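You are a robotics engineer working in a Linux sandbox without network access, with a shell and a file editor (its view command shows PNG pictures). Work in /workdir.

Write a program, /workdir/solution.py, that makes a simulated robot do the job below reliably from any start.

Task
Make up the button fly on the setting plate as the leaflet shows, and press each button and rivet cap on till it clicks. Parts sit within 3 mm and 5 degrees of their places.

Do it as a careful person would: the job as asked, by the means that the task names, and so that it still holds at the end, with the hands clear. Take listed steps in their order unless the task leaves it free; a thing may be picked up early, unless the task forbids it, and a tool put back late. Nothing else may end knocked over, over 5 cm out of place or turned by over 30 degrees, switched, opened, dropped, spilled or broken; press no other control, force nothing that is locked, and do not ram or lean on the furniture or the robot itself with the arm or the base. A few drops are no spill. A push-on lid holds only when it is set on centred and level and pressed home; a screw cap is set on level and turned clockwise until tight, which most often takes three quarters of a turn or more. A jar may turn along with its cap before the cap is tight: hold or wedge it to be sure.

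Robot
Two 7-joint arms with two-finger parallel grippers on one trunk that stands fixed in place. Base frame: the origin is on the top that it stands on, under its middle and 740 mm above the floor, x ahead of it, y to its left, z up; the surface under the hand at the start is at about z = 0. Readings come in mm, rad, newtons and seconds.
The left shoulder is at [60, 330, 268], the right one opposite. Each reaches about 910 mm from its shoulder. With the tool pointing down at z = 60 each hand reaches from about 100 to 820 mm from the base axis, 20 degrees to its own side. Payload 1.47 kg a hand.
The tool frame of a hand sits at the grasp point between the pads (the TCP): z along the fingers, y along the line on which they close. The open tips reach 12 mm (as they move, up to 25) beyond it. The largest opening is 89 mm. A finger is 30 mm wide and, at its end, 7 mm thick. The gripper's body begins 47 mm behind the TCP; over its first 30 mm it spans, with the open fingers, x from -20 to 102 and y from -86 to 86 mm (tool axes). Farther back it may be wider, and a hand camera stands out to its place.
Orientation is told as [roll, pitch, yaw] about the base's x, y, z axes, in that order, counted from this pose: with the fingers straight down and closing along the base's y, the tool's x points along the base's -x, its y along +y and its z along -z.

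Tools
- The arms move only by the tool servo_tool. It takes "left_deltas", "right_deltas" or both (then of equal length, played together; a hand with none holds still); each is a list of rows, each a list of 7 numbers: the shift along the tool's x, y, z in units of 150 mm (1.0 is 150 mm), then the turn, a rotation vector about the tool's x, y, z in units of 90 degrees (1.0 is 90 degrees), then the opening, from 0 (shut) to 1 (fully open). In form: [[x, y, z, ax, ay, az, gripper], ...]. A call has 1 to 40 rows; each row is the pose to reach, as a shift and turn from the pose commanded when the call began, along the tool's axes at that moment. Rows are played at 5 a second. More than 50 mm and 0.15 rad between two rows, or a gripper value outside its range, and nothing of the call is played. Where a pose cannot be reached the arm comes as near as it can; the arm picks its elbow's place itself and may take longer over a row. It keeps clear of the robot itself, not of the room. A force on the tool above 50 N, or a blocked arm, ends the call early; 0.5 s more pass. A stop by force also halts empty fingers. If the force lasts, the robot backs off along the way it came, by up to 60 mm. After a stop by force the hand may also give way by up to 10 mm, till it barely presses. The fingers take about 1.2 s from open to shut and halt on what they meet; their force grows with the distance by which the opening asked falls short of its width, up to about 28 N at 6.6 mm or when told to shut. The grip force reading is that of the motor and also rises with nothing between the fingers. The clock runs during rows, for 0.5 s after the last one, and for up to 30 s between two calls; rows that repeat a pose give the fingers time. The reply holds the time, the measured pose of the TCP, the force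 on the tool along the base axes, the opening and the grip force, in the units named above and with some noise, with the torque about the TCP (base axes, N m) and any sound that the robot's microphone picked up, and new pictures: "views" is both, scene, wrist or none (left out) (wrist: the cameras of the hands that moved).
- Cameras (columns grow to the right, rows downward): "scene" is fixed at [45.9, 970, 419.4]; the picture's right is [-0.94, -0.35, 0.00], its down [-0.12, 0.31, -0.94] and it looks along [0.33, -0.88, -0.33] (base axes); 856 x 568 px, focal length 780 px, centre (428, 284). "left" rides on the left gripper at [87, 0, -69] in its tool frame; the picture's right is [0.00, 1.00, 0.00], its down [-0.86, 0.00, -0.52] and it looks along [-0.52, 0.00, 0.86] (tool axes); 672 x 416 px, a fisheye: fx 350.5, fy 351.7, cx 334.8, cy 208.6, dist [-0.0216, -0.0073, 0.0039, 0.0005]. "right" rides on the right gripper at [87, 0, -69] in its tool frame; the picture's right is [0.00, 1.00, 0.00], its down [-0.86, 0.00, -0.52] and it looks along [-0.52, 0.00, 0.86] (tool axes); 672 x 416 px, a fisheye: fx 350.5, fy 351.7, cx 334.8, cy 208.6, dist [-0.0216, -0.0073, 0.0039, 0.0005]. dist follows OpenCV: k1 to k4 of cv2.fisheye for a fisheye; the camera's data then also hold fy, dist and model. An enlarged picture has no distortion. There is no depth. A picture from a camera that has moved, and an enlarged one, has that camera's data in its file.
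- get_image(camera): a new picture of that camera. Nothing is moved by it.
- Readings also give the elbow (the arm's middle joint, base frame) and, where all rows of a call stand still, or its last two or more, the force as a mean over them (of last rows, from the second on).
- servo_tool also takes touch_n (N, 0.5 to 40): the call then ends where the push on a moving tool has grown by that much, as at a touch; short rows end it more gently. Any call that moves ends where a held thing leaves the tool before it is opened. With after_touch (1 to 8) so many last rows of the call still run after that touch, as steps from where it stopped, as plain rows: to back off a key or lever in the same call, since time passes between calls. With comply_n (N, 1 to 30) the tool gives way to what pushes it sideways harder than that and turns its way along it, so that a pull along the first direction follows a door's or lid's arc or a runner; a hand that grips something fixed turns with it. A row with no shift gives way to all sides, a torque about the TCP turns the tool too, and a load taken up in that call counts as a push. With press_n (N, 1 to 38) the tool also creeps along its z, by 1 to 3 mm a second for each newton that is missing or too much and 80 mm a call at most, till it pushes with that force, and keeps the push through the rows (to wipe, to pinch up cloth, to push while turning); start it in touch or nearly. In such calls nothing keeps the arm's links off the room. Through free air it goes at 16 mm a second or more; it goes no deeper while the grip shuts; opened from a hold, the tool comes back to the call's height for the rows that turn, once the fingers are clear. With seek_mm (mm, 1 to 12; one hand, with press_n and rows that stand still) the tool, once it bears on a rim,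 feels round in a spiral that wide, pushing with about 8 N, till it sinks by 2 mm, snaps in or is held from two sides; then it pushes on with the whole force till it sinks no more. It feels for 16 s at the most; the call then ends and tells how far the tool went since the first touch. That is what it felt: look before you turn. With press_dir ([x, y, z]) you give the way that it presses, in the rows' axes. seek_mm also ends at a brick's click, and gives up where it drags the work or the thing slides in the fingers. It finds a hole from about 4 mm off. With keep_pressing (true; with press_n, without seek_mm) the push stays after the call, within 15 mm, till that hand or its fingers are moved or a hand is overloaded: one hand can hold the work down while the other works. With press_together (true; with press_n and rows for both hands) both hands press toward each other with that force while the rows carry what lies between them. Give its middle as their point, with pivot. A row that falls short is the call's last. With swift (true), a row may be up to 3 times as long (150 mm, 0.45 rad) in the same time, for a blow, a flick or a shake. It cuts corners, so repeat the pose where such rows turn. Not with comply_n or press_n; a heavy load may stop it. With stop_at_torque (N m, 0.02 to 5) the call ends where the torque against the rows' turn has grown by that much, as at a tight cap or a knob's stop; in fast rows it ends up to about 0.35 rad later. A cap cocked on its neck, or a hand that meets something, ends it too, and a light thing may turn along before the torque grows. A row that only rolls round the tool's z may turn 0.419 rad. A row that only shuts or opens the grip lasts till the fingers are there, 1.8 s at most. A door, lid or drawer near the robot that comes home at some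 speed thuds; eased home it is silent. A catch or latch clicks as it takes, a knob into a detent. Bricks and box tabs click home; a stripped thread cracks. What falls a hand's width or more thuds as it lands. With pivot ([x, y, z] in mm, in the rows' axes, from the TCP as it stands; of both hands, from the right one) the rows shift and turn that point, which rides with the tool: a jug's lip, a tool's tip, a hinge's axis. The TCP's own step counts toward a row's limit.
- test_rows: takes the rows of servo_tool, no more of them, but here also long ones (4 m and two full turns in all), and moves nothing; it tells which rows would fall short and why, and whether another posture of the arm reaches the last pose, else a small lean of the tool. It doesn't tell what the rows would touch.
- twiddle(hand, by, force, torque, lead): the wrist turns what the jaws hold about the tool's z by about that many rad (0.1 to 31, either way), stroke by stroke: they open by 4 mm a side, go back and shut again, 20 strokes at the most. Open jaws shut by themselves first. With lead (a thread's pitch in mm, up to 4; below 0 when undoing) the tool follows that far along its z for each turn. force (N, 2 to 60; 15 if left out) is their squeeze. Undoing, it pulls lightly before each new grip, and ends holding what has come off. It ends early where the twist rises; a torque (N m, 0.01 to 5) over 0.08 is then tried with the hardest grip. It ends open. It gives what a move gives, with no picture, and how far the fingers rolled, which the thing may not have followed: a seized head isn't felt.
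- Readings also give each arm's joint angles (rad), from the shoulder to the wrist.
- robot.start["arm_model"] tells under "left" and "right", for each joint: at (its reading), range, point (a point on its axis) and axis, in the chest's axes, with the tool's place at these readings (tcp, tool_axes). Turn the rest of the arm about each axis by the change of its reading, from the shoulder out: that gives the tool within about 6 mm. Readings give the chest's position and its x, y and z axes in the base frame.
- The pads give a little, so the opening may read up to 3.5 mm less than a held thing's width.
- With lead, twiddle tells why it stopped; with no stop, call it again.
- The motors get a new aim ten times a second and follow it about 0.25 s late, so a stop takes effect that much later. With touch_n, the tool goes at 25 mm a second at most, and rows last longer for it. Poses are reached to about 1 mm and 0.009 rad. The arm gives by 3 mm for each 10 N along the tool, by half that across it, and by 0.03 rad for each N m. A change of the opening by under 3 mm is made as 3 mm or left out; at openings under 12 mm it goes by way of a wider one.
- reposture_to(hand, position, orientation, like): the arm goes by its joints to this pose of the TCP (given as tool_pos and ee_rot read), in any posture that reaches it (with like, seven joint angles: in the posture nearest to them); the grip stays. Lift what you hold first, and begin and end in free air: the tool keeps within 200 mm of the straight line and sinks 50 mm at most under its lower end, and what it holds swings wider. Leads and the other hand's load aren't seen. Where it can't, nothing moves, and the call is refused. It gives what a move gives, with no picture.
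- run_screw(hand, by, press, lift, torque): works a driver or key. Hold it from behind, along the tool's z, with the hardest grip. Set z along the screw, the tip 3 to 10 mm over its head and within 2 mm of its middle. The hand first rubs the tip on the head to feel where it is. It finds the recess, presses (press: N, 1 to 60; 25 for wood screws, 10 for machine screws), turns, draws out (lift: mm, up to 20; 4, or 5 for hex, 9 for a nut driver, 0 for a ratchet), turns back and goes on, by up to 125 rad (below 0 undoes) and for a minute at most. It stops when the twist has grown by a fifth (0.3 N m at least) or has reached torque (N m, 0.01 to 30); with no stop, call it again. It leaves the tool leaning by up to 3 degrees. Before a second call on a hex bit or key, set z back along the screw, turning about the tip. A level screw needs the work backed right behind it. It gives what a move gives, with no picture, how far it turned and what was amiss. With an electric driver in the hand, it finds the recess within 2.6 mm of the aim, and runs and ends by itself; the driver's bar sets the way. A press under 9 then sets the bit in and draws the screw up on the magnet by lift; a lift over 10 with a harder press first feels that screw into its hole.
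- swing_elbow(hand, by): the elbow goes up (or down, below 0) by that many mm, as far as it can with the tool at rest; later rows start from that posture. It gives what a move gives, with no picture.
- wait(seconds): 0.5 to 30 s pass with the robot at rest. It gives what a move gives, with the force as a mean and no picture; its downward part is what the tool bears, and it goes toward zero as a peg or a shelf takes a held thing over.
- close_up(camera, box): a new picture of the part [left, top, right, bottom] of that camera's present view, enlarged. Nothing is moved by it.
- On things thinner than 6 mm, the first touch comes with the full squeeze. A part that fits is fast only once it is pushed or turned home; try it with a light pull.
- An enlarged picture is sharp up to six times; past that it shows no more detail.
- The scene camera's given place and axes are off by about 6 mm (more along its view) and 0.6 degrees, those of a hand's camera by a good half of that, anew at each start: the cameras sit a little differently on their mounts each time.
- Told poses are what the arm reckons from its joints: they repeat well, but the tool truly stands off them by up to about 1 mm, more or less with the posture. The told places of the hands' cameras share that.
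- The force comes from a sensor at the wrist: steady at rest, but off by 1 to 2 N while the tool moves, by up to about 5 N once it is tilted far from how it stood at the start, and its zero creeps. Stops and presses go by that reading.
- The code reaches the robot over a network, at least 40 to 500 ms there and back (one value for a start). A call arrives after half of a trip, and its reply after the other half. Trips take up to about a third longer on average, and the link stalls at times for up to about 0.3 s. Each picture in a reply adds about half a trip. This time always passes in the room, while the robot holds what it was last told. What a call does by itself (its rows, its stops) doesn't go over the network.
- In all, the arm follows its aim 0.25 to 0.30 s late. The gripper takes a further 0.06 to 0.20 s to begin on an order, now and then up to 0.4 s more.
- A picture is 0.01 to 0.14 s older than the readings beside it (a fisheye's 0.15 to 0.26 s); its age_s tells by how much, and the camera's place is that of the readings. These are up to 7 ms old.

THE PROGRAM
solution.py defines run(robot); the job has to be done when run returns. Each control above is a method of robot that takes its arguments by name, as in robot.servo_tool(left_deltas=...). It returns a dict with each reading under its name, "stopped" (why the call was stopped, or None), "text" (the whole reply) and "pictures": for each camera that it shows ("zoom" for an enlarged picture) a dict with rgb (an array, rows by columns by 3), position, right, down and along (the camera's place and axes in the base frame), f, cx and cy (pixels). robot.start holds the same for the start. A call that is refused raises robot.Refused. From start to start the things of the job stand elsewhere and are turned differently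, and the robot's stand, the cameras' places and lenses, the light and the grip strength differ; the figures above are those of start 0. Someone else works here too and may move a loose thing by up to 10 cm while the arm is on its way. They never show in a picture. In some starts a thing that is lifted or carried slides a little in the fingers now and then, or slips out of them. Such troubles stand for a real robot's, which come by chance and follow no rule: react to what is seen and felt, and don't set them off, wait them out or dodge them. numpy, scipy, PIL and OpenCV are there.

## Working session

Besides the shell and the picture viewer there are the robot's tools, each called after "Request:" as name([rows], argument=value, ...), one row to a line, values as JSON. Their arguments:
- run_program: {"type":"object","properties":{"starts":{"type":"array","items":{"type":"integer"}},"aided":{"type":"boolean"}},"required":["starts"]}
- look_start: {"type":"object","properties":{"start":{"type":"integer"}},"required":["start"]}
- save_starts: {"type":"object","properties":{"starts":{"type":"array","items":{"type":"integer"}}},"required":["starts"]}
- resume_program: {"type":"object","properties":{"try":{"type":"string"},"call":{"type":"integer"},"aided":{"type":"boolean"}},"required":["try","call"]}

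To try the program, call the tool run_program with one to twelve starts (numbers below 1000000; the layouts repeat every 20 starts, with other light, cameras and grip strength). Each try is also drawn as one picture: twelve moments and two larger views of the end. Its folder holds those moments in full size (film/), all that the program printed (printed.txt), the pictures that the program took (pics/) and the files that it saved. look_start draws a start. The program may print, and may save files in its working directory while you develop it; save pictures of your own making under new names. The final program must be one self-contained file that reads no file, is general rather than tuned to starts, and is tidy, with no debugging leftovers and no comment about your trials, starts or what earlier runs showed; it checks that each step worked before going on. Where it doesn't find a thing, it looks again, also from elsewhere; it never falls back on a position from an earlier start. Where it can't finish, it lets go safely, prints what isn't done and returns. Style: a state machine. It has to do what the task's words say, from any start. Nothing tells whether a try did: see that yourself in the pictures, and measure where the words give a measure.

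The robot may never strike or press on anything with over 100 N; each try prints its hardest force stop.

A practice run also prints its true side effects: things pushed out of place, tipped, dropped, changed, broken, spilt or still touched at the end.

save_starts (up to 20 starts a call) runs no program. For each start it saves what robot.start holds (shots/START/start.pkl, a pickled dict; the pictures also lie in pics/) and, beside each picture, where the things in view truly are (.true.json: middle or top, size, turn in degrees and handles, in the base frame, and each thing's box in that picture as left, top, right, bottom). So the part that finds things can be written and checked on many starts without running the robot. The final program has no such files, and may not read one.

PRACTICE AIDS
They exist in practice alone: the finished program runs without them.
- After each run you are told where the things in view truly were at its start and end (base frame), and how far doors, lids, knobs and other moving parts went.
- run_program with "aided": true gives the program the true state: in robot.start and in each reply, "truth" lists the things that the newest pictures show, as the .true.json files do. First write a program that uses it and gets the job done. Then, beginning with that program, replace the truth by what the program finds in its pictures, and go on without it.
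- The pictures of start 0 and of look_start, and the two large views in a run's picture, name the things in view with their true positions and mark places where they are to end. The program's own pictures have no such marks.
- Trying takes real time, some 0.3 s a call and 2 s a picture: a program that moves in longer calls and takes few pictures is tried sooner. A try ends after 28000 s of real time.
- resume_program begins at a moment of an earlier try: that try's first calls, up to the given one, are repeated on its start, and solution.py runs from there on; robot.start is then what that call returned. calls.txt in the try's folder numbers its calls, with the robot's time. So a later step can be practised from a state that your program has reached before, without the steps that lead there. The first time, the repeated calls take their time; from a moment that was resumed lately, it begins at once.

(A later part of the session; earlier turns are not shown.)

Request:
run_program(starts=[80,84,86,92,93,94,95,96,97,98,99,100], aided=false)

```text
start 80: the program ran to its end; ended at 784 s after 496 calls; force stops 0; side effects: none; picture: runs/017_start80/film.png
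truly, at the start (base frame, mm): button tack middle [195.0, -5.0, 15.0], turned -90.0 degrees; button tack middle [207.0, -40.0, 15.0], turned -90.0 degrees; button tack middle [175.0, 51.0, 15.0], turned 143.0 degrees; button tack middle [160.0, -254.0, 6.0], turned -168.0 degrees; button tack middle [119.0, -88.0, 6.0], turned -116.0 degrees; rivet post middle [442.0, 215.0, 16.0], turned -3.0 degrees; rivet post middle [410.0, 66.0, 16.0], turned 9.0 degrees; denim fly piece middle [349.0, 373.0, 25.0], turned -90.0 degrees; leather patch middle [410.0, -40.0, 23.0], turned 0.0 degrees; jeans button middle [260.0, 0.0, 14.0], turned -90.0 degrees; jeans button middle [296.0, -165.0, 14.0], turned -21.0 degrees; jeans button middle [286.0, -44.0, 14.0], turned -25.0 degrees; jeans button middle [368.0, -146.0, 14.0], turned -168.0 degrees; jeans button middle [334.0, -89.0, 14.0], turned -128.0 degrees; rivet cap middle [172.0, 108.0, 13.0], turned 134.0 degrees; rivet cap middle [174.0, -35.0, 13.0], turned 4.0 degrees
truly, at the end (base frame, mm): button tack middle [315.0, 193.0, 25.0], turned -51.0 degrees; button tack middle [315.0, 230.0, 25.0], turned -79.0 degrees; button tack middle [315.0, 116.0, 25.0], turned 156.0 degrees; button tack middle [315.0, 78.0, 25.0], turned -118.0 degrees; button tack middle [315.0, 154.0, 25.0], turned -96.0 degrees; rivet post middle [228.0, 230.0, 26.0], turned 43.0 degrees; rivet post middle [270.0, 230.0, 26.0], turned 19.0 degrees; denim fly piece middle [270.0, 153.0, 23.0], turned -90.0 degrees; leather patch middle [249.0, 229.0, 26.0], turned -90.0 degrees; jeans button middle [315.0, 230.0, 30.0], turned -50.0 degrees; jeans button middle [315.0, 78.0, 30.0], turned -22.0 degrees; jeans button middle [315.0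, 154.0, 30.0], turned -56.0 degrees; jeans button middle [315.0, 116.0, 30.0], turned -149.0 degrees; jeans button middle [315.0, 193.0, 30.0], turned -159.0 degrees; rivet cap middle [270.0, 230.0, 32.0], turned 144.0 degrees; rivet cap middle [228.0, 230.0, 32.0], turned -46.0 degrees
pick: stopped in row 6 (left hand): the held thing left the tool; the commanded pose is now the measured one
pick: the fingers read 0.0 mm on the tack
pick: stopped in row 6 (left hand): the held thing left the tool; the commanded pose is now the measured one
The button fly is made up.
clock 784 real 1534 views 135

start 84: the program ran to its end; ended at 774 s after 435 calls; force stops 0; side effects: none; picture: runs/017_start84/film.png
truly, at the start (base frame, mm): button tack middle [245.0, -55.0, 15.0], turned -90.0 degrees; button tack middle [257.0, -90.0, 15.0], turned -90.0 degrees; button tack middle [414.0, -194.0, 15.0], turned 19.0 degrees; button tack middle [199.0, -278.0, 6.0], turned -12.0 degrees; button tack middle [270.0, -270.0, 6.0], turned -53.0 degrees; rivet post middle [421.0, 32.0, 16.0], turned 151.0 degrees; rivet post middle [431.0, 69.0, 16.0], turned 11.0 degrees; denim fly piece middle [400.0, 323.0, 25.0], turned -90.0 degrees; leather patch middle [460.0, -90.0, 23.0], turned 0.0 degrees; jeans button middle [310.0, -50.0, 14.0], turned -90.0 degrees; jeans button middle [215.0, 51.0, 14.0], turned -22.0 degrees; jeans button middle [476.0, -191.0, 14.0], turned 101.0 degrees; jeans button middle [352.0, -241.0, 5.0], turned 89.0 degrees; jeans button middle [326.0, -161.0, 14.0], turned -124.0 degrees; rivet cap middle [206.0, 17.0, 6.0], turned 90.0 degrees; rivet cap middle [382.0, -134.0, 13.0], turned -158.0 degrees
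truly, at the end (base frame, mm): button tack middle [366.0, 143.0, 25.0], turned -79.0 degrees; button tack middle [365.0, 105.0, 25.0], turned -40.0 degrees; button tack middle [365.0, 28.0, 25.0], turned 31.0 degrees; button tack middle [365.0, 66.0, 25.0], turned -20.0 degrees; button tack middle [365.0, 180.0, 25.0], turned -73.0 degrees; rivet post middle [278.0, 180.0, 26.0], turned 42.0 degrees; denim fly piece middle [319.0, 103.0, 23.0], turned -90.0 degrees; leather patch middle [299.0, 181.0, 26.0], turned 89.0 degrees; jeans button middle [366.0, 143.0, 30.0], turned -49.0 degrees; jeans button middle [365.0, 180.0, 30.0], turned -2.0 degrees; jeans button middle [365.0, 28.0, 30.0], turned 83.0 degrees; jeans button middle [365.0, 66.0, 30.0], turned 50.0 degrees; jeans button middle [365.0, 105.0, 30.0], turned -75.0 degrees; rivet cap middle [278.0, 180.0, 32.0], turned 62.0 degrees; rivet cap middle [321.0, 180.0, 32.0], turned -108.0 degrees; small blue jeans middle [399.0, 634.0, 30.0], its own corners (two of the hem, then the upper outer ends) [[392.0, 645.0, 2.0], [316.0, 637.0, 6.0], [296.0, 580.0, 16.0], [393.0, 693.0, 61.0]], the middle of its top edge [402.0, 621.0, 37.0], 22% lying open
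The button fly is made up.
clock 774 real 1517 views 95

start 86: the program ran to its end; ended at 1172 s after 694 calls; force stops 0; side effects: none; picture: runs/017_start86/film.png
truly, at the start (base frame, mm): button tack middle [195.0, -5.0, 15.0], turned -90.0 degrees; button tack middle [207.0, -40.0, 15.0], turned -90.0 degrees; button tack middle [269.0, -174.0, 15.0], turned 10.0 degrees; button tack middle [69.0, -154.0, 6.0], turned 130.0 degrees; button tack middle [123.0, -160.0, 6.0], turned 92.0 degrees; rivet post middle [458.0, 195.0, 16.0], turned 109.0 degrees; rivet post middle [474.0, 13.0, 3.0], turned -103.0 degrees; denim fly piece middle [349.0, 373.0, 25.0], turned -90.0 degrees; leather patch middle [410.0, -40.0, 23.0], turned 0.0 degrees; jeans button middle [260.0, 0.0, 14.0], turned -90.0 degrees; jeans button middle [353.0, -68.0, 14.0], turned 52.0 degrees; jeans button middle [372.0, -111.0, 14.0], turned -98.0 degrees; jeans button middle [424.0, -129.0, 14.0], turned 79.0 degrees; jeans button middle [452.0, -87.0, 14.0], turned -135.0 degrees; rivet cap middle [152.0, -68.0, 4.0], turned -105.0 degrees; rivet cap middle [385.0, -183.0, 6.0], turned -180.0 degrees
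truly, at the end (base frame, mm): button tack middle [315.0, 193.0, 25.0], turned -22.0 degrees; button tack middle [315.0, 154.0, 25.0], turned -82.0 degrees; button tack middle [315.0, 231.0, 25.0], turned 111.0 degrees; rivet post middle [270.0, 230.0, 26.0], turned 110.0 degrees; rivet post middle [228.0, 230.0, 26.0], turned -119.0 degrees; denim fly piece middle [269.0, 153.0, 23.0], turned -90.0 degrees; leather patch middle [249.0, 230.0, 26.0], turned 90.0 degrees; jeans button middle [315.0, 154.0, 30.0], turned -120.0 degrees; jeans button middle [315.0, 116.0, 30.0], turned 52.0 degrees; jeans button middle [315.0, 78.0, 30.0], turned -109.0 degrees; jeans button middle [315.0, 193.0, 30.0], turned 88.0 degrees; jeans button middle [315.0, 231.0, 30.0], turned -25.0 degrees; rivet cap middle [270.0, 230.0, 32.0], turned -135.0 degrees; rivet cap middle [228.0, 230.0, 32.0], turned -75.0 degrees; small blue jeans middle [348.0, 684.0, 30.0], its own corners (two of the hem, then the upper outer ends) [[342.0, 695.0, 2.0], [265.0, 687.0, 6.0], [246.0, 630.0, 16.0], [343.0, 743.0, 61.0]], the middle of its top edge [352.0, 672.0, 37.0], 22% lying open
The button fly is made up.
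clock 1172 real 2153 views 226

start 92: the program ran to its end; ended at 792 s after 415 calls; force stops 0; side effects: none; picture: runs/017_start92/film.png
truly, at the start (base frame, mm): button tack middle [195.0, -5.0, 15.0], turned -90.0 degrees; button tack middle [207.0, -40.0, 15.0], turned -90.0 degrees; button tack middle [283.0, -33.0, 15.0], turned 57.0 degrees; button tack middle [137.0, -161.0, 6.0], turned 19.0 degrees; button tack middle [223.0, -261.0, 6.0], turned -157.0 degrees; rivet post middle [429.0, 36.0, 16.0], turned -24.0 degrees; rivet post middle [392.0, 200.0, 16.0], turned 62.0 degrees; denim fly piece middle [349.0, 373.0, 25.0], turned -90.0 degrees; leather patch middle [410.0, -40.0, 23.0], turned 0.0 degrees; jeans button middle [260.0, 0.0, 14.0], turned -90.0 degrees; jeans button middle [309.0, -164.0, 14.0], turned -12.0 degrees; jeans button middle [346.0, -149.0, 14.0], turned 121.0 degrees; jeans button middle [447.0, -156.0, 14.0], turned -37.0 degrees; jeans button middle [303.0, -119.0, 14.0], turned 50.0 degrees; rivet cap middle [437.0, -99.0, 13.0], turned -46.0 degrees; rivet cap middle [301.0, -75.0, 13.0], turned 117.0 degrees
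truly, at the end (base frame, mm): button tack middle [319.0, 196.0, 27.0], turned 7.0 degrees; button tack middle [298.0, 76.0, 27.0], turned 103.0 degrees; button tack middle [357.0, 222.0, 15.0], turned 57.0 degrees; rivet post middle [295.0, 220.0, 28.0], turned -107.0 degrees; rivet post middle [252.0, 238.0, 24.0], turned 146.0 degrees; denim fly piece middle [260.0, 151.0, 30.0], turned -117.0 degrees; leather patch middle [410.0, -40.0, 23.0], turned -180.0 degrees; jeans button middle [260.0, 0.0, 14.0], turned -90.0 degrees; jeans button middle [309.0, -164.0, 14.0], turned -12.0 degrees; jeans button middle [346.0, -149.0, 14.0], turned 121.0 degrees; jeans button middle [447.0, -156.0, 14.0], turned -37.0 degrees; jeans button middle [303.0, -119.0, 14.0], turned 50.0 degrees; rivet cap middle [437.0, -99.0, 13.0], turned -46.0 degrees; rivet cap middle [301.0, -75.0, 13.0], turned 117.0 degrees; button fly leaflet middle [588.0, 195.0, 133.0], turned -88.0 degrees; small blue jeans middle [348.0, 684.0, 30.0], its own corners (two of the hem, then the upper outer ends) [[342.0, 695.0, 2.0], [265.0, 687.0, 6.0], [246.0, 630.0, 16.0], [343.0, 743.0, 61.0]], the middle of its top edge [352.0, 672.0, 37.0], 22% lying open
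carry: stopped (left hand): the held thing left the tool; the commanded pose is now the measured one
carry: stopped (left hand): the held thing left the tool; the commanded pose is now the measured one
lower: the leather patch stops 11.2 mm above its seat
inspect: a denim has left its seat
set_down: there is no free spot for the denim
set_down: there is no free spot for the denim
set_down: there is no free spot for the denim
set_down: there is no free spot for the denim
set_down: there is no free spot for the denim
set_down: there is no free spot for the denim
set_down: there is no free spot for the denim
set_down: there is no free spot for the denim
set_down: there is no free spot for the denim
set_down: there is no free spot for the denim
set_down: there is no free spot for the denim
set_down: there is no free spot for the denim
set_down: there is no free spot for the denim
Not fitted: 1 x denim, 1 x leather patch, 5 x button, 2 x rivet cap
clock 792 real 1347 views 122

start 93: the program ran to its end; ended at 813 s after 438 calls; force stops 0; side effects: none; picture: runs/017_start93/film.png
truly, at the start (base frame, mm): button tack middle [245.0, -5.0, 15.0], turned -90.0 degrees; button tack middle [257.0, -40.0, 15.0], turned -90.0 degrees; button tack middle [225.0, 174.0, 15.0], turned 65.0 degrees; button tack middle [142.0, -110.0, 6.0], turned 144.0 degrees; button tack middle [259.0, -194.0, 3.0], turned -68.0 degrees; rivet post middle [509.0, 146.0, 16.0], turned -57.0 degrees; rivet post middle [432.0, 176.0, 16.0], turned 33.0 degrees; denim fly piece middle [400.0, 373.0, 25.0], turned -90.0 degrees; leather patch middle [460.0, -40.0, 23.0], turned 0.0 degrees; jeans button middle [310.0, 0.0, 14.0], turned -90.0 degrees; jeans button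 middle [377.0, -179.0, 14.0], turned -130.0 degrees; jeans button middle [211.0, 14.0, 14.0], turned 70.0 degrees; jeans button middle [432.0, -78.0, 14.0], turned -174.0 degrees; jeans button middle [428.0, -162.0, 14.0], turned -90.0 degrees; rivet cap middle [214.0, 52.0, 13.0], turned -52.0 degrees; rivet cap middle [441.0, -125.0, 13.0], turned -127.0 degrees
truly, at the end (base frame, mm): button tack middle [365.0, 229.0, 25.0], turned -57.0 degrees; button tack middle [365.0, 154.0, 25.0], turned 152.0 degrees; button tack middle [364.0, 78.0, 25.0], turned 34.0 degrees; rivet post middle [278.0, 230.0, 26.0], turned -35.0 degrees; denim fly piece middle [319.0, 153.0, 23.0], turned -90.0 degrees; leather patch middle [299.0, 230.0, 26.0], turned 89.0 degrees; jeans button middle [365.0, 229.0, 30.0], turned -89.0 degrees; jeans button middle [364.0, 115.0, 30.0], turned -74.0 degrees; jeans button middle [365.0, 154.0, 30.0], turned 70.0 degrees; jeans button middle [365.0, 191.0, 30.0], turned 166.0 degrees; jeans button middle [364.0, 78.0, 30.0], turned -60.0 degrees; rivet cap middle [319.0, 230.0, 32.0], turned -42.0 degrees; rivet cap middle [278.0, 230.0, 32.0], turned -17.0 degrees
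The button fly is made up.
clock 812 real 1560 views 105

start 94: the program ran to its end; ended at 1054 s after 527 calls; force stops 0; side effects: none; picture: runs/017_start94/film.png
truly, at the start (base frame, mm): button tack middle [195.0, -55.0, 15.0], turned -90.0 degrees; button tack middle [207.0, -90.0, 15.0], turned -90.0 degrees; button tack middle [175.0, 100.0, 15.0], turned 146.0 degrees; button tack middle [211.0, -238.0, 6.0], turned 29.0 degrees; button tack middle [169.0, -181.0, 15.0], turned 115.0 degrees; rivet post middle [389.0, -2.0, 16.0], turned 25.0 degrees; rivet post middle [410.0, 84.0, 16.0], turned -16.0 degrees; denim fly piece middle [350.0, 323.0, 25.0], turned -90.0 degrees; leather patch middle [410.0, -90.0, 23.0], turned 0.0 degrees; jeans button middle [260.0, -50.0, 14.0], turned -90.0 degrees; jeans button middle [383.0, -238.0, 6.0], turned -52.0 degrees; jeans button middle [153.0, -42.0, 7.0], turned 72.0 degrees; jeans button middle [267.0, -129.0, 14.0], turned -54.0 degrees; jeans button middle [246.0, -242.0, 5.0], turned -177.0 degrees; rivet cap middle [333.0, -224.0, 13.0], turned 147.0 degrees; rivet cap middle [352.0, -180.0, 13.0], turned 158.0 degrees
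truly, at the end (base frame, mm): button tack middle [315.0, 143.0, 25.0], turned -92.0 degrees; button tack middle [316.0, 105.0, 25.0], turned -81.0 degrees; button tack middle [315.0, 28.0, 25.0], turned 136.0 degrees; button tack middle [316.0, 66.0, 25.0], turned 59.0 degrees; button tack middle [315.0, 180.0, 25.0], turned 167.0 degrees; rivet post middle [270.0, 180.0, 26.0], turned 76.0 degrees; rivet post middle [228.0, 180.0, 26.0], turned -7.0 degrees; denim fly piece middle [270.0, 104.0, 23.0], turned -90.0 degrees; leather patch middle [249.0, 180.0, 26.0], turned -90.0 degrees; jeans button middle [315.0, 180.0, 30.0], turned -126.0 degrees; jeans button middle [316.0, 66.0, 30.0], turned 5.0 degrees; jeans button middle [315.0, 28.0, 30.0], turned -19.0 degrees; jeans button middle [315.0, 143.0, 30.0], turned -86.0 degrees; jeans button middle [316.0, 105.0, 30.0], turned 144.0 degrees; rivet cap middle [228.0, 180.0, 32.0], turned 168.0 degrees; rivet cap middle [270.0, 180.0, 32.0], turned 177.0 degrees
lower: stopped in row 5 (left hand): the held thing left the tool; the commanded pose is now the measured one
pick: the denim has left the fingers
inspect: stopped (left hand): the held thing left the tool; the commanded pose is now the measured one
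approach: the button is no longer where it was
The button fly is made up.
clock 1054 real 1854 views 142

start 95: the program ran to its end; ended at 831 s after 464 calls; force stops 0; side effects: none; picture: runs/017_start95/film.png
truly, at the start (base frame, mm): button tack middle [245.0, -55.0, 15.0], turned -90.0 degrees; button tack middle [257.0, -90.0, 15.0], turned -90.0 degrees; button tack middle [224.0, 27.0, 15.0], turned -111.0 degrees; button tack middle [278.0, -238.0, 8.0], turned -25.0 degrees; button tack middle [104.0, -178.0, 6.0], turned 13.0 degrees; rivet post middle [474.0, 37.0, 16.0], turned -13.0 degrees; rivet post middle [481.0, 162.0, 16.0], turned -175.0 degrees; denim fly piece middle [400.0, 323.0, 25.0], turned -90.0 degrees; leather patch middle [460.0, -90.0, 23.0], turned 0.0 degrees; jeans button middle [310.0, -50.0, 14.0], turned -90.0 degrees; jeans button middle [216.0, -104.0, 14.0], turned -76.0 degrees; jeans button middle [502.0, -135.0, 14.0], turned -51.0 degrees; jeans button middle [400.0, -197.0, 14.0], turned 94.0 degrees; jeans button middle [315.0, -238.0, 6.0], turned -141.0 degrees; rivet cap middle [422.0, -129.0, 13.0], turned -52.0 degrees; rivet cap middle [357.0, -215.0, 13.0], turned -161.0 degrees
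truly, at the end (base frame, mm): button tack middle [365.0, 181.0, 25.0], turned -141.0 degrees; button tack middle [364.0, 105.0, 25.0], turned -121.0 degrees; button tack middle [365.0, 143.0, 25.0], turned -147.0 degrees; button tack middle [366.0, 28.0, 25.0], turned -16.0 degrees; button tack middle [365.0, 67.0, 25.0], turned -9.0 degrees; rivet post middle [278.0, 180.0, 26.0], turned 134.0 degrees; denim fly piece middle [320.0, 104.0, 23.0], turned -90.0 degrees; leather patch middle [299.0, 181.0, 26.0], turned 90.0 degrees; jeans button middle [365.0, 181.0, 30.0], turned -50.0 degrees; jeans button middle [365.0, 143.0, 30.0], turned -19.0 degrees; jeans button middle [365.0, 67.0, 30.0], turned -30.0 degrees; jeans button middle [364.0, 105.0, 30.0], turned 143.0 degrees; jeans button middle [366.0, 28.0, 30.0], turned -93.0 degrees; rivet cap middle [319.0, 180.0, 32.0], turned -13.0 degrees; rivet cap middle [278.0, 181.0, 33.0], turned -131.0 degrees; small blue jeans middle [399.0, 634.0, 30.0], its own corners (two of the hem, then the upper outer ends) [[392.0, 645.0, 2.0], [316.0, 637.0, 6.0], [296.0, 580.0, 16.0], [393.0, 693.0, 61.0]], the middle of its top edge [402.0, 621.0, 37.0], 22% lying open
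carry: stopped (left hand): the held thing left the tool; the commanded pose is now the measured one
The button fly is made up.
clock 830 real 1553 views 122

start 96: the program ran to its end; ended at 882 s after 517 calls; force stops 0; side effects: none; picture: runs/017_start96/film.png
truly, at the start (base frame, mm): button tack middle [245.0, -55.0, 15.0], turned -90.0 degrees; button tack middle [257.0, -90.0, 15.0], turned -90.0 degrees; button tack middle [353.0, -67.0, 15.0], turned -98.0 degrees; button tack middle [290.0, -272.0, 6.0], turned 83.0 degrees; button tack middle [178.0, -328.0, 6.0], turned 50.0 degrees; rivet post middle [411.0, -90.0, 16.0], turned 96.0 degrees; denim fly piece middle [400.0, 323.0, 25.0], turned -90.0 degrees; leather patch middle [460.0, -90.0, 23.0], turned 0.0 degrees; jeans button middle [310.0, -50.0, 14.0], turned -90.0 degrees; jeans button middle [368.0, -186.0, 14.0], turned -70.0 degrees; jeans button middle [359.0, -132.0, 14.0], turned 171.0 degrees; jeans button middle [488.0, -129.0, 14.0], turned -61.0 degrees; jeans button middle [472.0, -183.0, 14.0], turned 7.0 degrees; rivet cap middle [398.0, -234.0, 6.0], turned 0.0 degrees; rivet cap middle [423.0, -154.0, 13.0], turned -132.0 degrees; steel setting plate middle [325.0, 105.0, 15.0], turned -90.0 degrees
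truly, at the end (base frame, mm): button tack middle [366.0, 104.0, 25.0], turned -37.0 degrees; button tack middle [365.0, 66.0, 25.0], turned -50.0 degrees; button tack middle [365.0, 142.0, 25.0], turned -98.0 degrees; button tack middle [365.0, 180.0, 25.0], turned 63.0 degrees; button tack middle [365.0, 28.0, 25.0], turned 29.0 degrees; rivet post middle [319.0, 181.0, 26.0], turned 146.0 degrees; rivet post middle [278.0, 180.0, 26.0], turned -30.0 degrees; denim fly piece middle [320.0, 103.0, 23.0], turned -90.0 degrees; leather patch middle [299.0, 181.0, 26.0], turned 90.0 degrees; jeans button middle [365.0, 180.0, 30.0], turned -121.0 degrees; jeans button middle [366.0, 104.0, 30.0], turned -19.0 degrees; jeans button middle [365.0, 142.0, 30.0], turned -130.0 degrees; jeans button middle [365.0, 66.0, 30.0], turned -51.0 degrees; jeans button middle [365.0, 28.0, 30.0], turned 7.0 degrees; rivet cap middle [278.0, 180.0, 32.0], turned 111.0 degrees; rivet cap middle [319.0, 181.0, 32.0], turned -111.0 degrees
approach: the rivet post is no longer where it was
The button fly is made up.
clock 882 real 1699 views 138

start 97: the program ran to its end; ended at 866 s after 516 calls; force stops 0; side effects: none; picture: runs/017_start97/film.png
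truly, at the start (base frame, mm): button tack middle [195.0, -5.0, 15.0], turned -90.0 degrees; button tack middle [207.0, -40.0, 15.0], turned -90.0 degrees; button tack middle [153.0, -16.0, 6.0], turned -62.0 degrees; button tack middle [150.0, -101.0, 6.0], turned 137.0 degrees; button tack middle [235.0, -120.0, 15.0], turned -70.0 degrees; rivet post middle [433.0, 61.0, 16.0], turned 167.0 degrees; rivet post middle [381.0, 69.0, 16.0], turned -55.0 degrees; denim fly piece middle [349.0, 373.0, 25.0], turned -90.0 degrees; leather patch middle [410.0, -40.0, 23.0], turned 0.0 degrees; jeans button middle [260.0, 0.0, 14.0], turned -90.0 degrees; jeans button middle [164.0, 169.0, 14.0], turned 105.0 degrees; jeans button middle [443.0, -101.0, 14.0], turned -111.0 degrees; jeans button middle [354.0, -194.0, 5.0], turned 58.0 degrees; jeans button middle [393.0, -139.0, 14.0], turned 150.0 degrees; rivet cap middle [149.0, 24.0, 4.0], turned -54.0 degrees; rivet cap middle [310.0, -105.0, 13.0], turned 31.0 degrees
truly, at the end (base frame, mm): button tack middle [316.0, 231.0, 25.0], turned -55.0 degrees; button tack middle [316.0, 193.0, 25.0], turned -79.0 degrees; button tack middle [315.0, 79.0, 25.0], turned 3.0 degrees; button tack middle [316.0, 117.0, 25.0], turned -165.0 degrees; button tack middle [315.0, 154.0, 25.0], turned -70.0 degrees; rivet post middle [269.0, 231.0, 26.0], turned 177.0 degrees; rivet post middle [229.0, 230.0, 26.0], turned -55.0 degrees; denim fly piece middle [270.0, 153.0, 23.0], turned -90.0 degrees; leather patch middle [249.0, 230.0, 26.0], turned -90.0 degrees; jeans button middle [315.0, 154.0, 30.0], turned -120.0 degrees; jeans button middle [316.0, 231.0, 30.0], turned 156.0 degrees; jeans button middle [316.0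, 193.0, 30.0], turned -111.0 degrees; jeans button middle [315.0, 79.0, 30.0], turned 118.0 degrees; jeans button middle [316.0, 117.0, 30.0], turned 150.0 degrees; rivet cap middle [229.0, 230.0, 32.0], turned -85.0 degrees; rivet cap middle [269.0, 231.0, 32.0], turned 30.0 degrees
lower: the tack stops 3.2 mm above its seat
The button fly is made up.
clock 866 real 1653 views 117

start 98: the program ran to its end; ended at 779 s after 429 calls; force stops 0; side effects: none; picture: runs/017_start98/film.png
truly, at the start (base frame, mm): button tack middle [245.0, -55.0, 15.0], turned -90.0 degrees; button tack middle [257.0, -90.0, 15.0], turned -90.0 degrees; button tack middle [413.0, -189.0, 15.0], turned 170.0 degrees; button tack middle [219.0, -141.0, 15.0], turned -19.0 degrees; button tack middle [193.0, -298.0, 6.0], turned -119.0 degrees; rivet post middle [443.0, 197.0, 16.0], turned -2.0 degrees; rivet post middle [458.0, 102.0, 16.0], turned -44.0 degrees; denim fly piece middle [400.0, 323.0, 25.0], turned -90.0 degrees; leather patch middle [460.0, -90.0, 23.0], turned 0.0 degrees; jeans button middle [310.0, -50.0, 14.0], turned -90.0 degrees; jeans button middle [355.0, -58.0, 14.0], turned 73.0 degrees; jeans button middle [297.0, -241.0, 5.0], turned 128.0 degrees; jeans button middle [198.0, -73.0, 5.0], turned 88.0 degrees; jeans button middle [260.0, -131.0, 14.0], turned 104.0 degrees; rivet cap middle [494.0, -161.0, 13.0], turned -121.0 degrees; rivet cap middle [514.0, -115.0, 6.0], turned 91.0 degrees
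truly, at the end (base frame, mm): button tack middle [365.0, 143.0, 25.0], turned -29.0 degrees; button tack middle [365.0, 105.0, 25.0], turned -62.0 degrees; button tack middle [365.0, 29.0, 25.0], turned 142.0 degrees; button tack middle [364.0, 181.0, 25.0], turned 59.0 degrees; button tack middle [365.0, 66.0, 25.0], turned -144.0 degrees; rivet post middle [278.0, 180.0, 26.0], turned -43.0 degrees; rivet post middle [320.0, 180.0, 26.0], turned -79.0 degrees; denim fly piece middle [320.0, 103.0, 23.0], turned -90.0 degrees; leather patch middle [300.0, 180.0, 26.0], turned 90.0 degrees; jeans button middle [364.0, 181.0, 30.0], turned -121.0 degrees; jeans button middle [365.0, 143.0, 30.0], turned 122.0 degrees; jeans button middle [365.0, 66.0, 30.0], turned 87.0 degrees; jeans button middle [365.0, 29.0, 30.0], turned 129.0 degrees; jeans button middle [365.0, 105.0, 30.0], turned 154.0 degrees; rivet cap middle [320.0, 180.0, 32.0], turned -88.0 degrees; rivet cap middle [278.0, 180.0, 32.0], turned 21.0 degrees
pick: the fingers read 0.0 mm on the tack
The button fly is made up.
clock 778 real 1512 views 103

start 99: the program ran to its end; ended at 1069 s after 545 calls; force stops 0; side effects: none; picture: runs/017_start99/film.png
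truly, at the start (base frame, mm): button tack middle [195.0, -5.0, 15.0], turned -90.0 degrees; button tack middle [207.0, -40.0, 15.0], turned -90.0 degrees; button tack middle [148.0, -65.0, 6.0], turned -26.0 degrees; button tack middle [66.0, -102.0, 6.0], turned -69.0 degrees; button tack middle [134.0, -132.0, 6.0], turned -75.0 degrees; rivet post middle [451.0, 177.0, 16.0], turned 4.0 degrees; rivet post middle [326.0, 19.0, 16.0], turned 119.0 degrees; denim fly piece middle [350.0, 373.0, 25.0], turned -90.0 degrees; leather patch middle [410.0, -40.0, 23.0], turned 0.0 degrees; jeans button middle [260.0, 0.0, 14.0], turned -90.0 degrees; jeans button middle [396.0, -192.0, 7.0], turned 10.0 degrees; jeans button middle [435.0, -135.0, 14.0], turned 136.0 degrees; jeans button middle [545.0, -114.0, 5.0], turned 69.0 degrees; jeans button middle [379.0, -85.0, 14.0], turned 167.0 degrees; rivet cap middle [325.0, -140.0, 13.0], turned 85.0 degrees; rivet cap middle [272.0, -158.0, 13.0], turned -9.0 degrees
truly, at the end (base frame, mm): button tack middle [316.0, 191.0, 25.0], turned -59.0 degrees; button tack middle [315.0, 230.0, 25.0], turned -40.0 degrees; button tack middle [315.0, 77.0, 25.0], turned 14.0 degrees; button tack middle [315.0, 115.0, 25.0], turned -17.0 degrees; button tack middle [315.0, 154.0, 25.0], turned -76.0 degrees; rivet post middle [270.0, 229.0, 26.0], turned 9.0 degrees; rivet post middle [228.0, 230.0, 26.0], turned 107.0 degrees; denim fly piece middle [270.0, 153.0, 23.0], turned -90.0 degrees; leather patch middle [250.0, 230.0, 26.0], turned -91.0 degrees; jeans button middle [315.0, 230.0, 30.0], turned -60.0 degrees; jeans button middle [315.0, 77.0, 30.0], turned 86.0 degrees; jeans button middle [316.0, 191.0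, 30.0], turned 137.0 degrees; jeans button middle [315.0, 115.0, 30.0], turned 110.0 degrees; jeans button middle [315.0, 154.0, 30.0], turned 166.0 degrees; rivet cap middle [270.0, 229.0, 32.0], turned 136.0 degrees; rivet cap middle [228.0, 230.0, 32.0], turned 106.0 degrees
inspect: a tack has left its seat
lower: the tack stops 2.9 mm above its seat
The button fly is made up.
clock 1069 real 1880 views 131

start 100: the program ran to its end; ended at 1180 s after 732 calls; force stops 1, the hardest at 50 N; side effects: none; picture: runs/017_start100/film.png
truly, at the start (base frame, mm): button tack middle [195.0, -5.0, 15.0], turned -90.0 degrees; button tack middle [207.0, -40.0, 15.0], turned -90.0 degrees; button tack middle [175.0, 51.0, 15.0], turned 143.0 degrees; button tack middle [160.0, -254.0, 6.0], turned -168.0 degrees; button tack middle [118.0, -88.0, 6.0], turned -116.0 degrees; rivet post middle [442.0, 215.0, 16.0], turned -3.0 degrees; rivet post middle [410.0, 66.0, 16.0], turned 9.0 degrees; denim fly piece middle [350.0, 373.0, 25.0], turned -90.0 degrees; leather patch middle [410.0, -40.0, 23.0], turned 0.0 degrees; jeans button middle [260.0, 0.0, 14.0], turned -90.0 degrees; jeans button middle [296.0, -165.0, 14.0], turned -21.0 degrees; jeans button middle [286.0, -44.0, 14.0], turned -25.0 degrees; jeans button middle [368.0, -146.0, 14.0], turned -168.0 degrees; jeans button middle [334.0, -89.0, 14.0], turned -128.0 degrees; rivet cap middle [172.0, 108.0, 13.0], turned 133.0 degrees; rivet cap middle [174.0, -35.0, 13.0], turned 4.0 degrees
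truly, at the end (base frame, mm): rivet post middle [228.0, 230.0, 26.0], turned -3.0 degrees; rivet post middle [270.0, 230.0, 26.0], turned 17.0 degrees; denim fly piece middle [269.0, 154.0, 23.0], turned -90.0 degrees; leather patch middle [256.0, 211.0, 26.0], turned 90.0 degrees; jeans button middle [260.0, 0.0, 14.0], turned -90.0 degrees; jeans button middle [296.0, -165.0, 14.0], turned -21.0 degrees; jeans button middle [286.0, -44.0, 14.0], turned -26.0 degrees; jeans button middle [368.0, -146.0, 14.0], turned -168.0 degrees; jeans button middle [334.0, -89.0, 14.0], turned -129.0 degrees; rivet cap middle [172.0, 108.0, 13.0], turned 133.0 degrees; rivet cap middle [174.0, -35.0, 13.0], turned 4.0 degrees; small blue jeans middle [349.0, 684.0, 30.0], its own corners (two of the hem, then the upper outer ends) [[342.0, 695.0, 2.0], [266.0, 687.0, 6.0], [246.0, 630.0, 16.0], [343.0, 743.0, 61.0]], the middle of its top edge [352.0, 671.0, 37.0], 22% lying open
pick: the left hand fell short
carry: stopped (right hand): the held thing left the tool; the commanded pose is now the measured one
search: no leather patch is to be found
search: no leather patch is to be found
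search: no leather patch is to be found
pick: stopped in row 1 (left hand): the force on the tool passed its limit at 50 N (the readings are from after the stop); the commanded pose is now the measured one
search: no leather patch is to be found
search: no leather patch is to be found
search: no leather patch is to be found
approach: there is no way to take the leather patch
pick: the fingers read 61.6 mm on the leather patch
approach: there is no way to take the leather patch
approach: there is no way to take the leather patch
pick: stopped in row 3 (right hand): the held thing left the tool; the commanded pose is now the measured one
approach: there is no way to take the leather patch
Not fitted: 1 x leather patch, 5 x button, 2 x rivet cap
clock 1180 real 1597 views 223
```

```bash
cd /workdir; cp -r dev/src dev/src_017; n=$(grep -n "_best_grip \[\[denim" runs/017_start92/log.txt | head -1 | cut -d: -f1); grep -n SETBACK runs/017_start92/log.txt | head -4 | cut -c1-100; tail -n +$n runs/017_start92/log.txt | grep -v -E " aim |real|held_in \[v[0-9]* [a-z]* leather|wait" | awk '/as much as/{c++; if(c>1) next} !(c>=1 && c<7)' | cut -c1-215 | sed 's/  */ /g' | grep -v "> None" | head -75
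```

```text
118: 168.2   SETBACK carry stopped (left hand): the held thing left the tool; the commanded pose is 
441: 495.7   SETBACK carry stopped (left hand): the held thing left the tool; the commanded pose is 
603: 657.3   SETBACK lower the leather patch stops 11.2 mm above its seat
688: 745.5   SETBACK set_down there is no free spot for the denim
 462.6 _best_grip [[denim[347.79 371.85 27. ]/0]] -> grip(left denim[347.79 371.85 27. ]/0 direct=True w=42 cost=5.9 lean=0 inhand=[57. 0. 18.36] z[ 0. 0. -1.]) (0.1s)
 478.0 #246 repost right [ 527.3 -302.1 399.1] rot [-0.054, -0.089, -1.407] F [-0.1, 0.4, 0.4] w 13.9 q [ 1.24 0.1 -1.2 1.5 -0. 1.65 -1.7 ] dq 0.02
 480.6 #247 repost left [392.39 391.59 119.8 ] rot [0.002, 0.0, -1.572] F [0.6, 0.6, 0.0] w 14.9 q [-0.18 -0.27 -0. 2.66 0. 0.75 1.38] dq 0.00
 482.6 #248 servo_ left [392.99 391.69 120.4 ] rot [0.002, -0.002, -1.572] F [0.5, 0.6, 0.2] w 54.7 
 482.6 identify_flat [denim [347.79 371.85 27. ] v83] -> denim[348.55 372.73 26.98]/0 s=0.79 e=211 (0.6s)
 482.6 refit [denim[347.79 371.85 27. ]/0 v83] -> True (0.6s)
 482.6 _best_grip [[denim[348.55 372.73 26.98]/0]] -> grip(left denim[348.55 372.73 26.98]/0 direct=True w=42 cost=0.8 lean=0 inhand=[57. 0. 18.36] z[ 0. 0. -1.]) (0.1s)
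 489.6 #250 servo_ left [393.99 392.59 44.9 ] rot [0.0, -0.002, -1.572] F [0.1, 0.9, 0.2] w 54.7 
 491.9 #251 servo_ left [393.99 392.59 45. ] rot [0.0, -0.002, -1.564] F [0.4, 1.0, 0.3] w 42.0 
 493.8 #252 servo_ left [393.69 392.89 73.8 ] rot [0.0, -0.002, -1.564] F [0.1, 0.5, 0.0] w 42.0 
 495.7 #253 repost left [368.59 256.49 74.8 ] rot [0.002, 0.011, -1.571] F [-0.8, 0.8, -0.3] w 35.3 stopped (left hand): the held thing left the tool; the commanded pose is now the measured one q [ 0.25 -0.
 495.7 SETBACK carry stopped (left hand): the held thing left the tool; the commanded pose is now the measured one
 500.3 #256 repost left [273.19 153.89 150.4 ] rot [0.002, -0.016, -2.356] F [-0.1, 1.2, -0.1] w 35.3 q [ 0.65 -0.59 0.03 2.81 0.04 0.93 1.43] dq 0.03
 501.8 recess_in [v84 seat] -> [313.63 229.62 19. ] z[0. 0. 1.] (3.4s)
 501.8 is_seated [v84 seat] -> True (3.8s)
 501.8 recess_in [v85 seat] -> [313.65 191.65 19. ] z[-0. -0. 1.] (1.8s)
 501.8 is_seated [v85 seat] -> True (2.2s)
 501.8 recess_in [v86 seat] -> [313.74 153.67 19. ] z[ 0. -0. 1.] (3.2s)
 501.8 is_seated [v86 seat] -> True (3.7s)
 501.8 recess_in [v87 seat] -> [313.84 115.72 19. ] z[ 0. -0. 1.] (3.2s)
 501.8 is_seated [v87 seat] -> True (3.6s)
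 501.8 recess_in [v88 seat] -> [313.87 77.76 19. ] z[ 0. -0. 1.] (2.7s)
 501.8 is_seated [v88 seat] -> True (3.0s)
 501.8 recess_in [v89 seat] -> [268.67 229.52 19. ] z[-0. 0. 1.] (2.0s)
 501.8 is_seated [v89 seat] -> True (2.2s)
 501.8 recess_in [v90 seat] -> [226.68 229.57 19. ] z[-0. -0. 1.] (1.0s)
 501.8 is_seated [v90 seat] -> True (1.1s)
 517.1 #265 repost left [362.89 303.79 233.5 ] rot [0.005, 0.313, -2.353] F [0.1, 0.4, -0.2] w 35.3 q [ 0.29 -0.74 -0.03 2.71 -0.33 1.04 1.21] dq 0.03
 518.5 identify_flat [denim [345.05 304.57 10. ] v92] -> denim[327.97 249.56 12.99]/0 s=0.81 e=197 (0.5s)
 518.5 _new_spots [v91 .] -> [[271.43 232.01 26. ] [374.04 253.44 18. ] [230.62 231.93 26. ] [330.05 327.42 18. ] [289.12 327.35 18. ] [373.9 327.5 18. ] [314.14 230.19 26. ] [373.97 290.47 18. ]
 518.5 identify [[373.9 327.5 18. ] [v93] steel] -> tack[369.46 328.25 16.28]/120 s=0.37 e=-9 (0.3s)
 518.5 identify [[373.97 290.47 18. ] [v93] steel] -> tack[373.81 294.16 17.69]/138 s=0.37 e=-9 (0.3s)
 518.5 identify [[359.32 307.01 18. ] [v93] steel] -> tack[351.46 312.99 17.45]/107 s=0.43 e=-6 (0.2s)
 518.5 _scan [left [381.79 326.09 74.3 ] .] -> [v91 [[0.36529829067613917 tack[369.46 328.25 16.28]/120] [0.3672308632828488 tack[373.81 294.16 17.69]/138] [0.42633847368010364 tack[351.46 312.99 17.45]/107
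 518.5 _best_grip [[denim[327.97 249.56 12.99]/0]] -> grip(left denim[327.97 249.56 12.99]/0 direct=True w=42 cost=9.8 lean=0 inhand=[45. 0. 20.16] z[-0. -0. -1.]) (0.1s)
 524.0 #270 repost left [373.89 281.29 119.7 ] rot [-0.002, 0.0, -1.567] F [0.4, 0.7, 0.2] w 35.3 q [ 0.14 -0.35 0.02 2.73 0.01 0.76 1.72] dq 0.02
 525.8 #271 servo_ left [373.89 281.29 119.8 ] rot [0.0, 0.0, -1.569] F [0.2, 0.8, 0.4] w 55.2 
 525.8 identify_flat [denim [327.97 249.56 12.99] v94] -> denim[328.03 249.73 12.97]/0 s=0.80 e=204 (0.8s)
 525.8 refit [denim[327.97 249.56 12.99]/0 v94] -> True (0.8s)
 525.8 _best_grip [[denim[328.03 249.73 12.97]/0]] -> grip(left denim[328.03 249.73 12.97]/0 direct=True w=42 cost=9.5 lean=0 inhand=[45. -0. 20.16] z[-0. 0. -1.]) (0.1s)
 533.5 #273 servo_ left [373.59 281.89 33.2 ] rot [0.0, 0.0, -1.569] F [0.2, 1.1, 0.5] w 55.2 
 536.0 #274 servo_ left [373.69 281.89 33.3 ] rot [0.0, 0.0, -1.571] F [0.3, 0.6, 0.4] w 42.0 
 538.3 #275 servo_ left [373.59 281.29 74.7 ] rot [0.0, 0.0, -1.569] F [0.2, 0.6, -0.1] w 42.0 
 539.9 #276 repost left [313.79 185.09 74.7 ] rot [0.0, 0.0, -1.569] F [0.0, 0.7, 0.1] w 42.0 q [ 0.5 -0.31 0.01 2.86 0.01 0.59 2.08] dq 0.02
 541.9 #277 servo_ left [314.49 184.99 93.2 ] rot [0.0, 0.0, -1.569] F [0.1, 0.8, 0.0] w 42.0 
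 541.9 held_in [v95 left denim [44.77 -0. 20.33] z[-0. 0. -1.]] -> [44.53 0.19 22.05] z[ 0.014 0.012 -1. ] (1.1s)
 545.9 #279 servo_ left [312.99 185.29 65.9 ] rot [0.01, 0.014, -1.569] F [0.3, 1.0, -0.4] w 42.0 
 547.3 #280 servo_ left [313.69 184.69 63.2 ] rot [0.01, 0.014, -1.569] F [0.3, 1.2, -0.1] w 42.0 
 548.8 #281 servo_ left [314.19 185.69 58.2 ] rot [0.01, 0.014, -1.571] F [0.1, 0.6, -0.2] w 42.0 
 552.2 #282 servo_ left [313.19 185.09 49.5 ] rot [0.017, 0.008, -1.56] F [0.2, 1.0, -0.4] w 42.0 
 553.8 #283 servo_ left [313.29 184.99 49.6 ] rot [0.017, 0.008, -1.56] F [0.4, 0.9, -0.2] w 54.5 
 555.5 #284 servo_ left [313.99 184.79 72.5 ] rot [0.019, 0.009, -1.562] F [0.1, 1.0, 0.3] w 54.5 
 555.5 is_seated [v96 seat] -> True (0.2s)
 555.5 _best_grip [[leather patch[408.9 -39.29 24. ]/0]] -> grip(right leather patch[408.9 -39.29 24. ]/0 direct=True w=68 cost=5.3 lean=0 inhand=[-0. -0. 14.53] z[ 0. 0. -1.]) (0.1s)
 559.4 #286 repost left [499.49 487.29 398.9 ] rot [0.009, 0.101, -0.656] F [0.2, 0.7, 0.2] w 54.5 q [ 0.78 0.09 -1.15 1.5 -0.01 1.65 2.12] dq 0.07
 562.6 #287 repost right [408.8 -38.9 119.7] rot [0.001, 0.002, 0.002] F [0.1, 0.4, 0.3] w 13.9 q [ 0.72 0.1 -0.03 2.26 0.01 0.78 -2.46] dq 0.03
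 565.0 #288 servo_ right [408.8 -38.8 119.7] rot [0.001, 0.002, 0.002] F [0.1, 0.2, 0.6] w 80.9 
 565.0 identify_flat [leather patch [408.9 -39.29 24. ] v97] -> leather patch[408.86 -39.4 23.99]/0 s=0.75 e=55 (0.2s)
 565.0 refit [leather patch[408.9 -39.29 24. ]/0 v97] -> True (0.2s)
 565.0 _best_grip [[leather patch[408.86 -39.4 23.99]/0]] -> grip(right leather patch[408.86 -39.4 23.99]/0 direct=True w=68 cost=1.1 lean=0 inhand=[ 0. -0. 14.53] z[ 0. 0. -1.]) (0.1s)
 571.9 #290 servo_ right [408.8 -39.6 38.7] rot [0.001, 0.002, 0.002] F [0.4, 0.2, 0.3] w 80.9 
 574.3 #291 servo_ right [408.9 -39.5 39. ] rot [0.001, 0.002, 0.002] F [0.2, 0.3, 0.5] w 67.9 
 576.3 #292 servo_ right [409. -40.2 68.7] rot [0.001, 0.002, 0.003] F [0.0, 0.3, 0.3] w 67.9 
 579.8 #293 repost right [247.9 230.2 68.6] rot [0.002, -0.004, -1.567] F [0.2, 0.3, 0.2] w 67.9 q [ 1.27 0.59 -0.02 1.7 0.01 0.86 -0.34] dq 0.02
 581.8 #294 servo_ right [247.9 229.7 91.4] rot [0.002, -0.004, -1.567] F [0.2, 0.2, -0.2] w 67.9 
 585.8 #296 servo_ right [248.6 230.8 63.3] rot [0.0, -0.021, -1.566] F [-0.4, 0.2, 0.5] w 67.9 
 587.2 #297 servo_ right [247.7 230.9 58.7] rot [0.0, -0.023, -1.566] F [0.0, 0.4, -0.1] w 67.9 
 588.5 #298 servo_ right [247.7 230.6 55.1] rot [0.0, -0.023, -1.566] F [0.0, 0.7, 0.0] w 67.9 
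 657.3 SETBACK lower the leather patch stops 11.2 mm above its seat
 662.0 #338 servo_ right [247.1 231.4 69. ] rot [-0.007, -0.023, -1.583] F [0.0, 0.7, 0.1] w 67.9 
 664.3 #339 repost right [409.7 -40.1 69.8] rot [-0.007, -0.018, -3.14] F [0.2, 0.5, 0.1] w 67.9 q [0.68 0.21 0.01 2.29 0.02 0.65 0.67] dq 0.01
 670.1 #341 servo_ right [409.9 -40. 39.2] rot [-0.007, -0.018, -3.14] F [-0.1, 0.1, 0.2] w 80.4 
 672.1 #342 servo_ right [409.8 -39.8 65.8] rot [-0.007, -0.016, -3.14] F [0.2, 0.3, 0.1] w 80.4 
 674.7 #343 repost right [270.3 150.9 151.9] rot [0.0, -0.016, 3.142] F [0.1, 0.2, 0.2] w 80.4 q [1.13 0.27 0.02 1.93 0.01 0.95 1.15] dq 0.02
 676.1 is_seated [v105 seat] -> False (0.2s)
```

```bash
cd /workdir; ls; ls runs | tail -30; wc -l dev/src/*; cat dev/build.sh
```

```text
__pycache__
dev
pics
runs
shots
solution.py
start0
015_start67
015_start70
015_start71
015_start74
015_start75
015_start79
016_start80
016_start81
016_start82
016_start83
016_start84
016_start85
016_start86
016_start87
016_start88
016_start89
016_start90
016_start91
017_start100
017_start80
017_start84
017_start86
017_start92
017_start93
017_start94
017_start95
017_start96
017_start97
017_start98
017_start99
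   118 dev/src/00_head.py
   138 dev/src/10_shapes.py
   279 dev/src/20_vision.py
   134 dev/src/30_bench.py
   240 dev/src/40_arm.py
   361 dev/src/50_plan.py
   347 dev/src/60_find.py
   438 dev/src/70_job.py
    82 dev/src/90_debug.py
     5 dev/src/91_survey.py
    18 dev/src/92_right.py
     3 dev/src/93_cal.py
  2163 total
#!/bin/bash
# usage: build.sh [debug files...]  (no args = final build)
cd /workdir/dev/src
cat 00_head.py 10_shapes.py 20_vision.py 30_bench.py 40_arm.py 50_plan.py 60_find.py 70_job.py "$@" > /workdir/solution.py
python -m py_compile /workdir/solution.py && wc -l /workdir/solution.py
```

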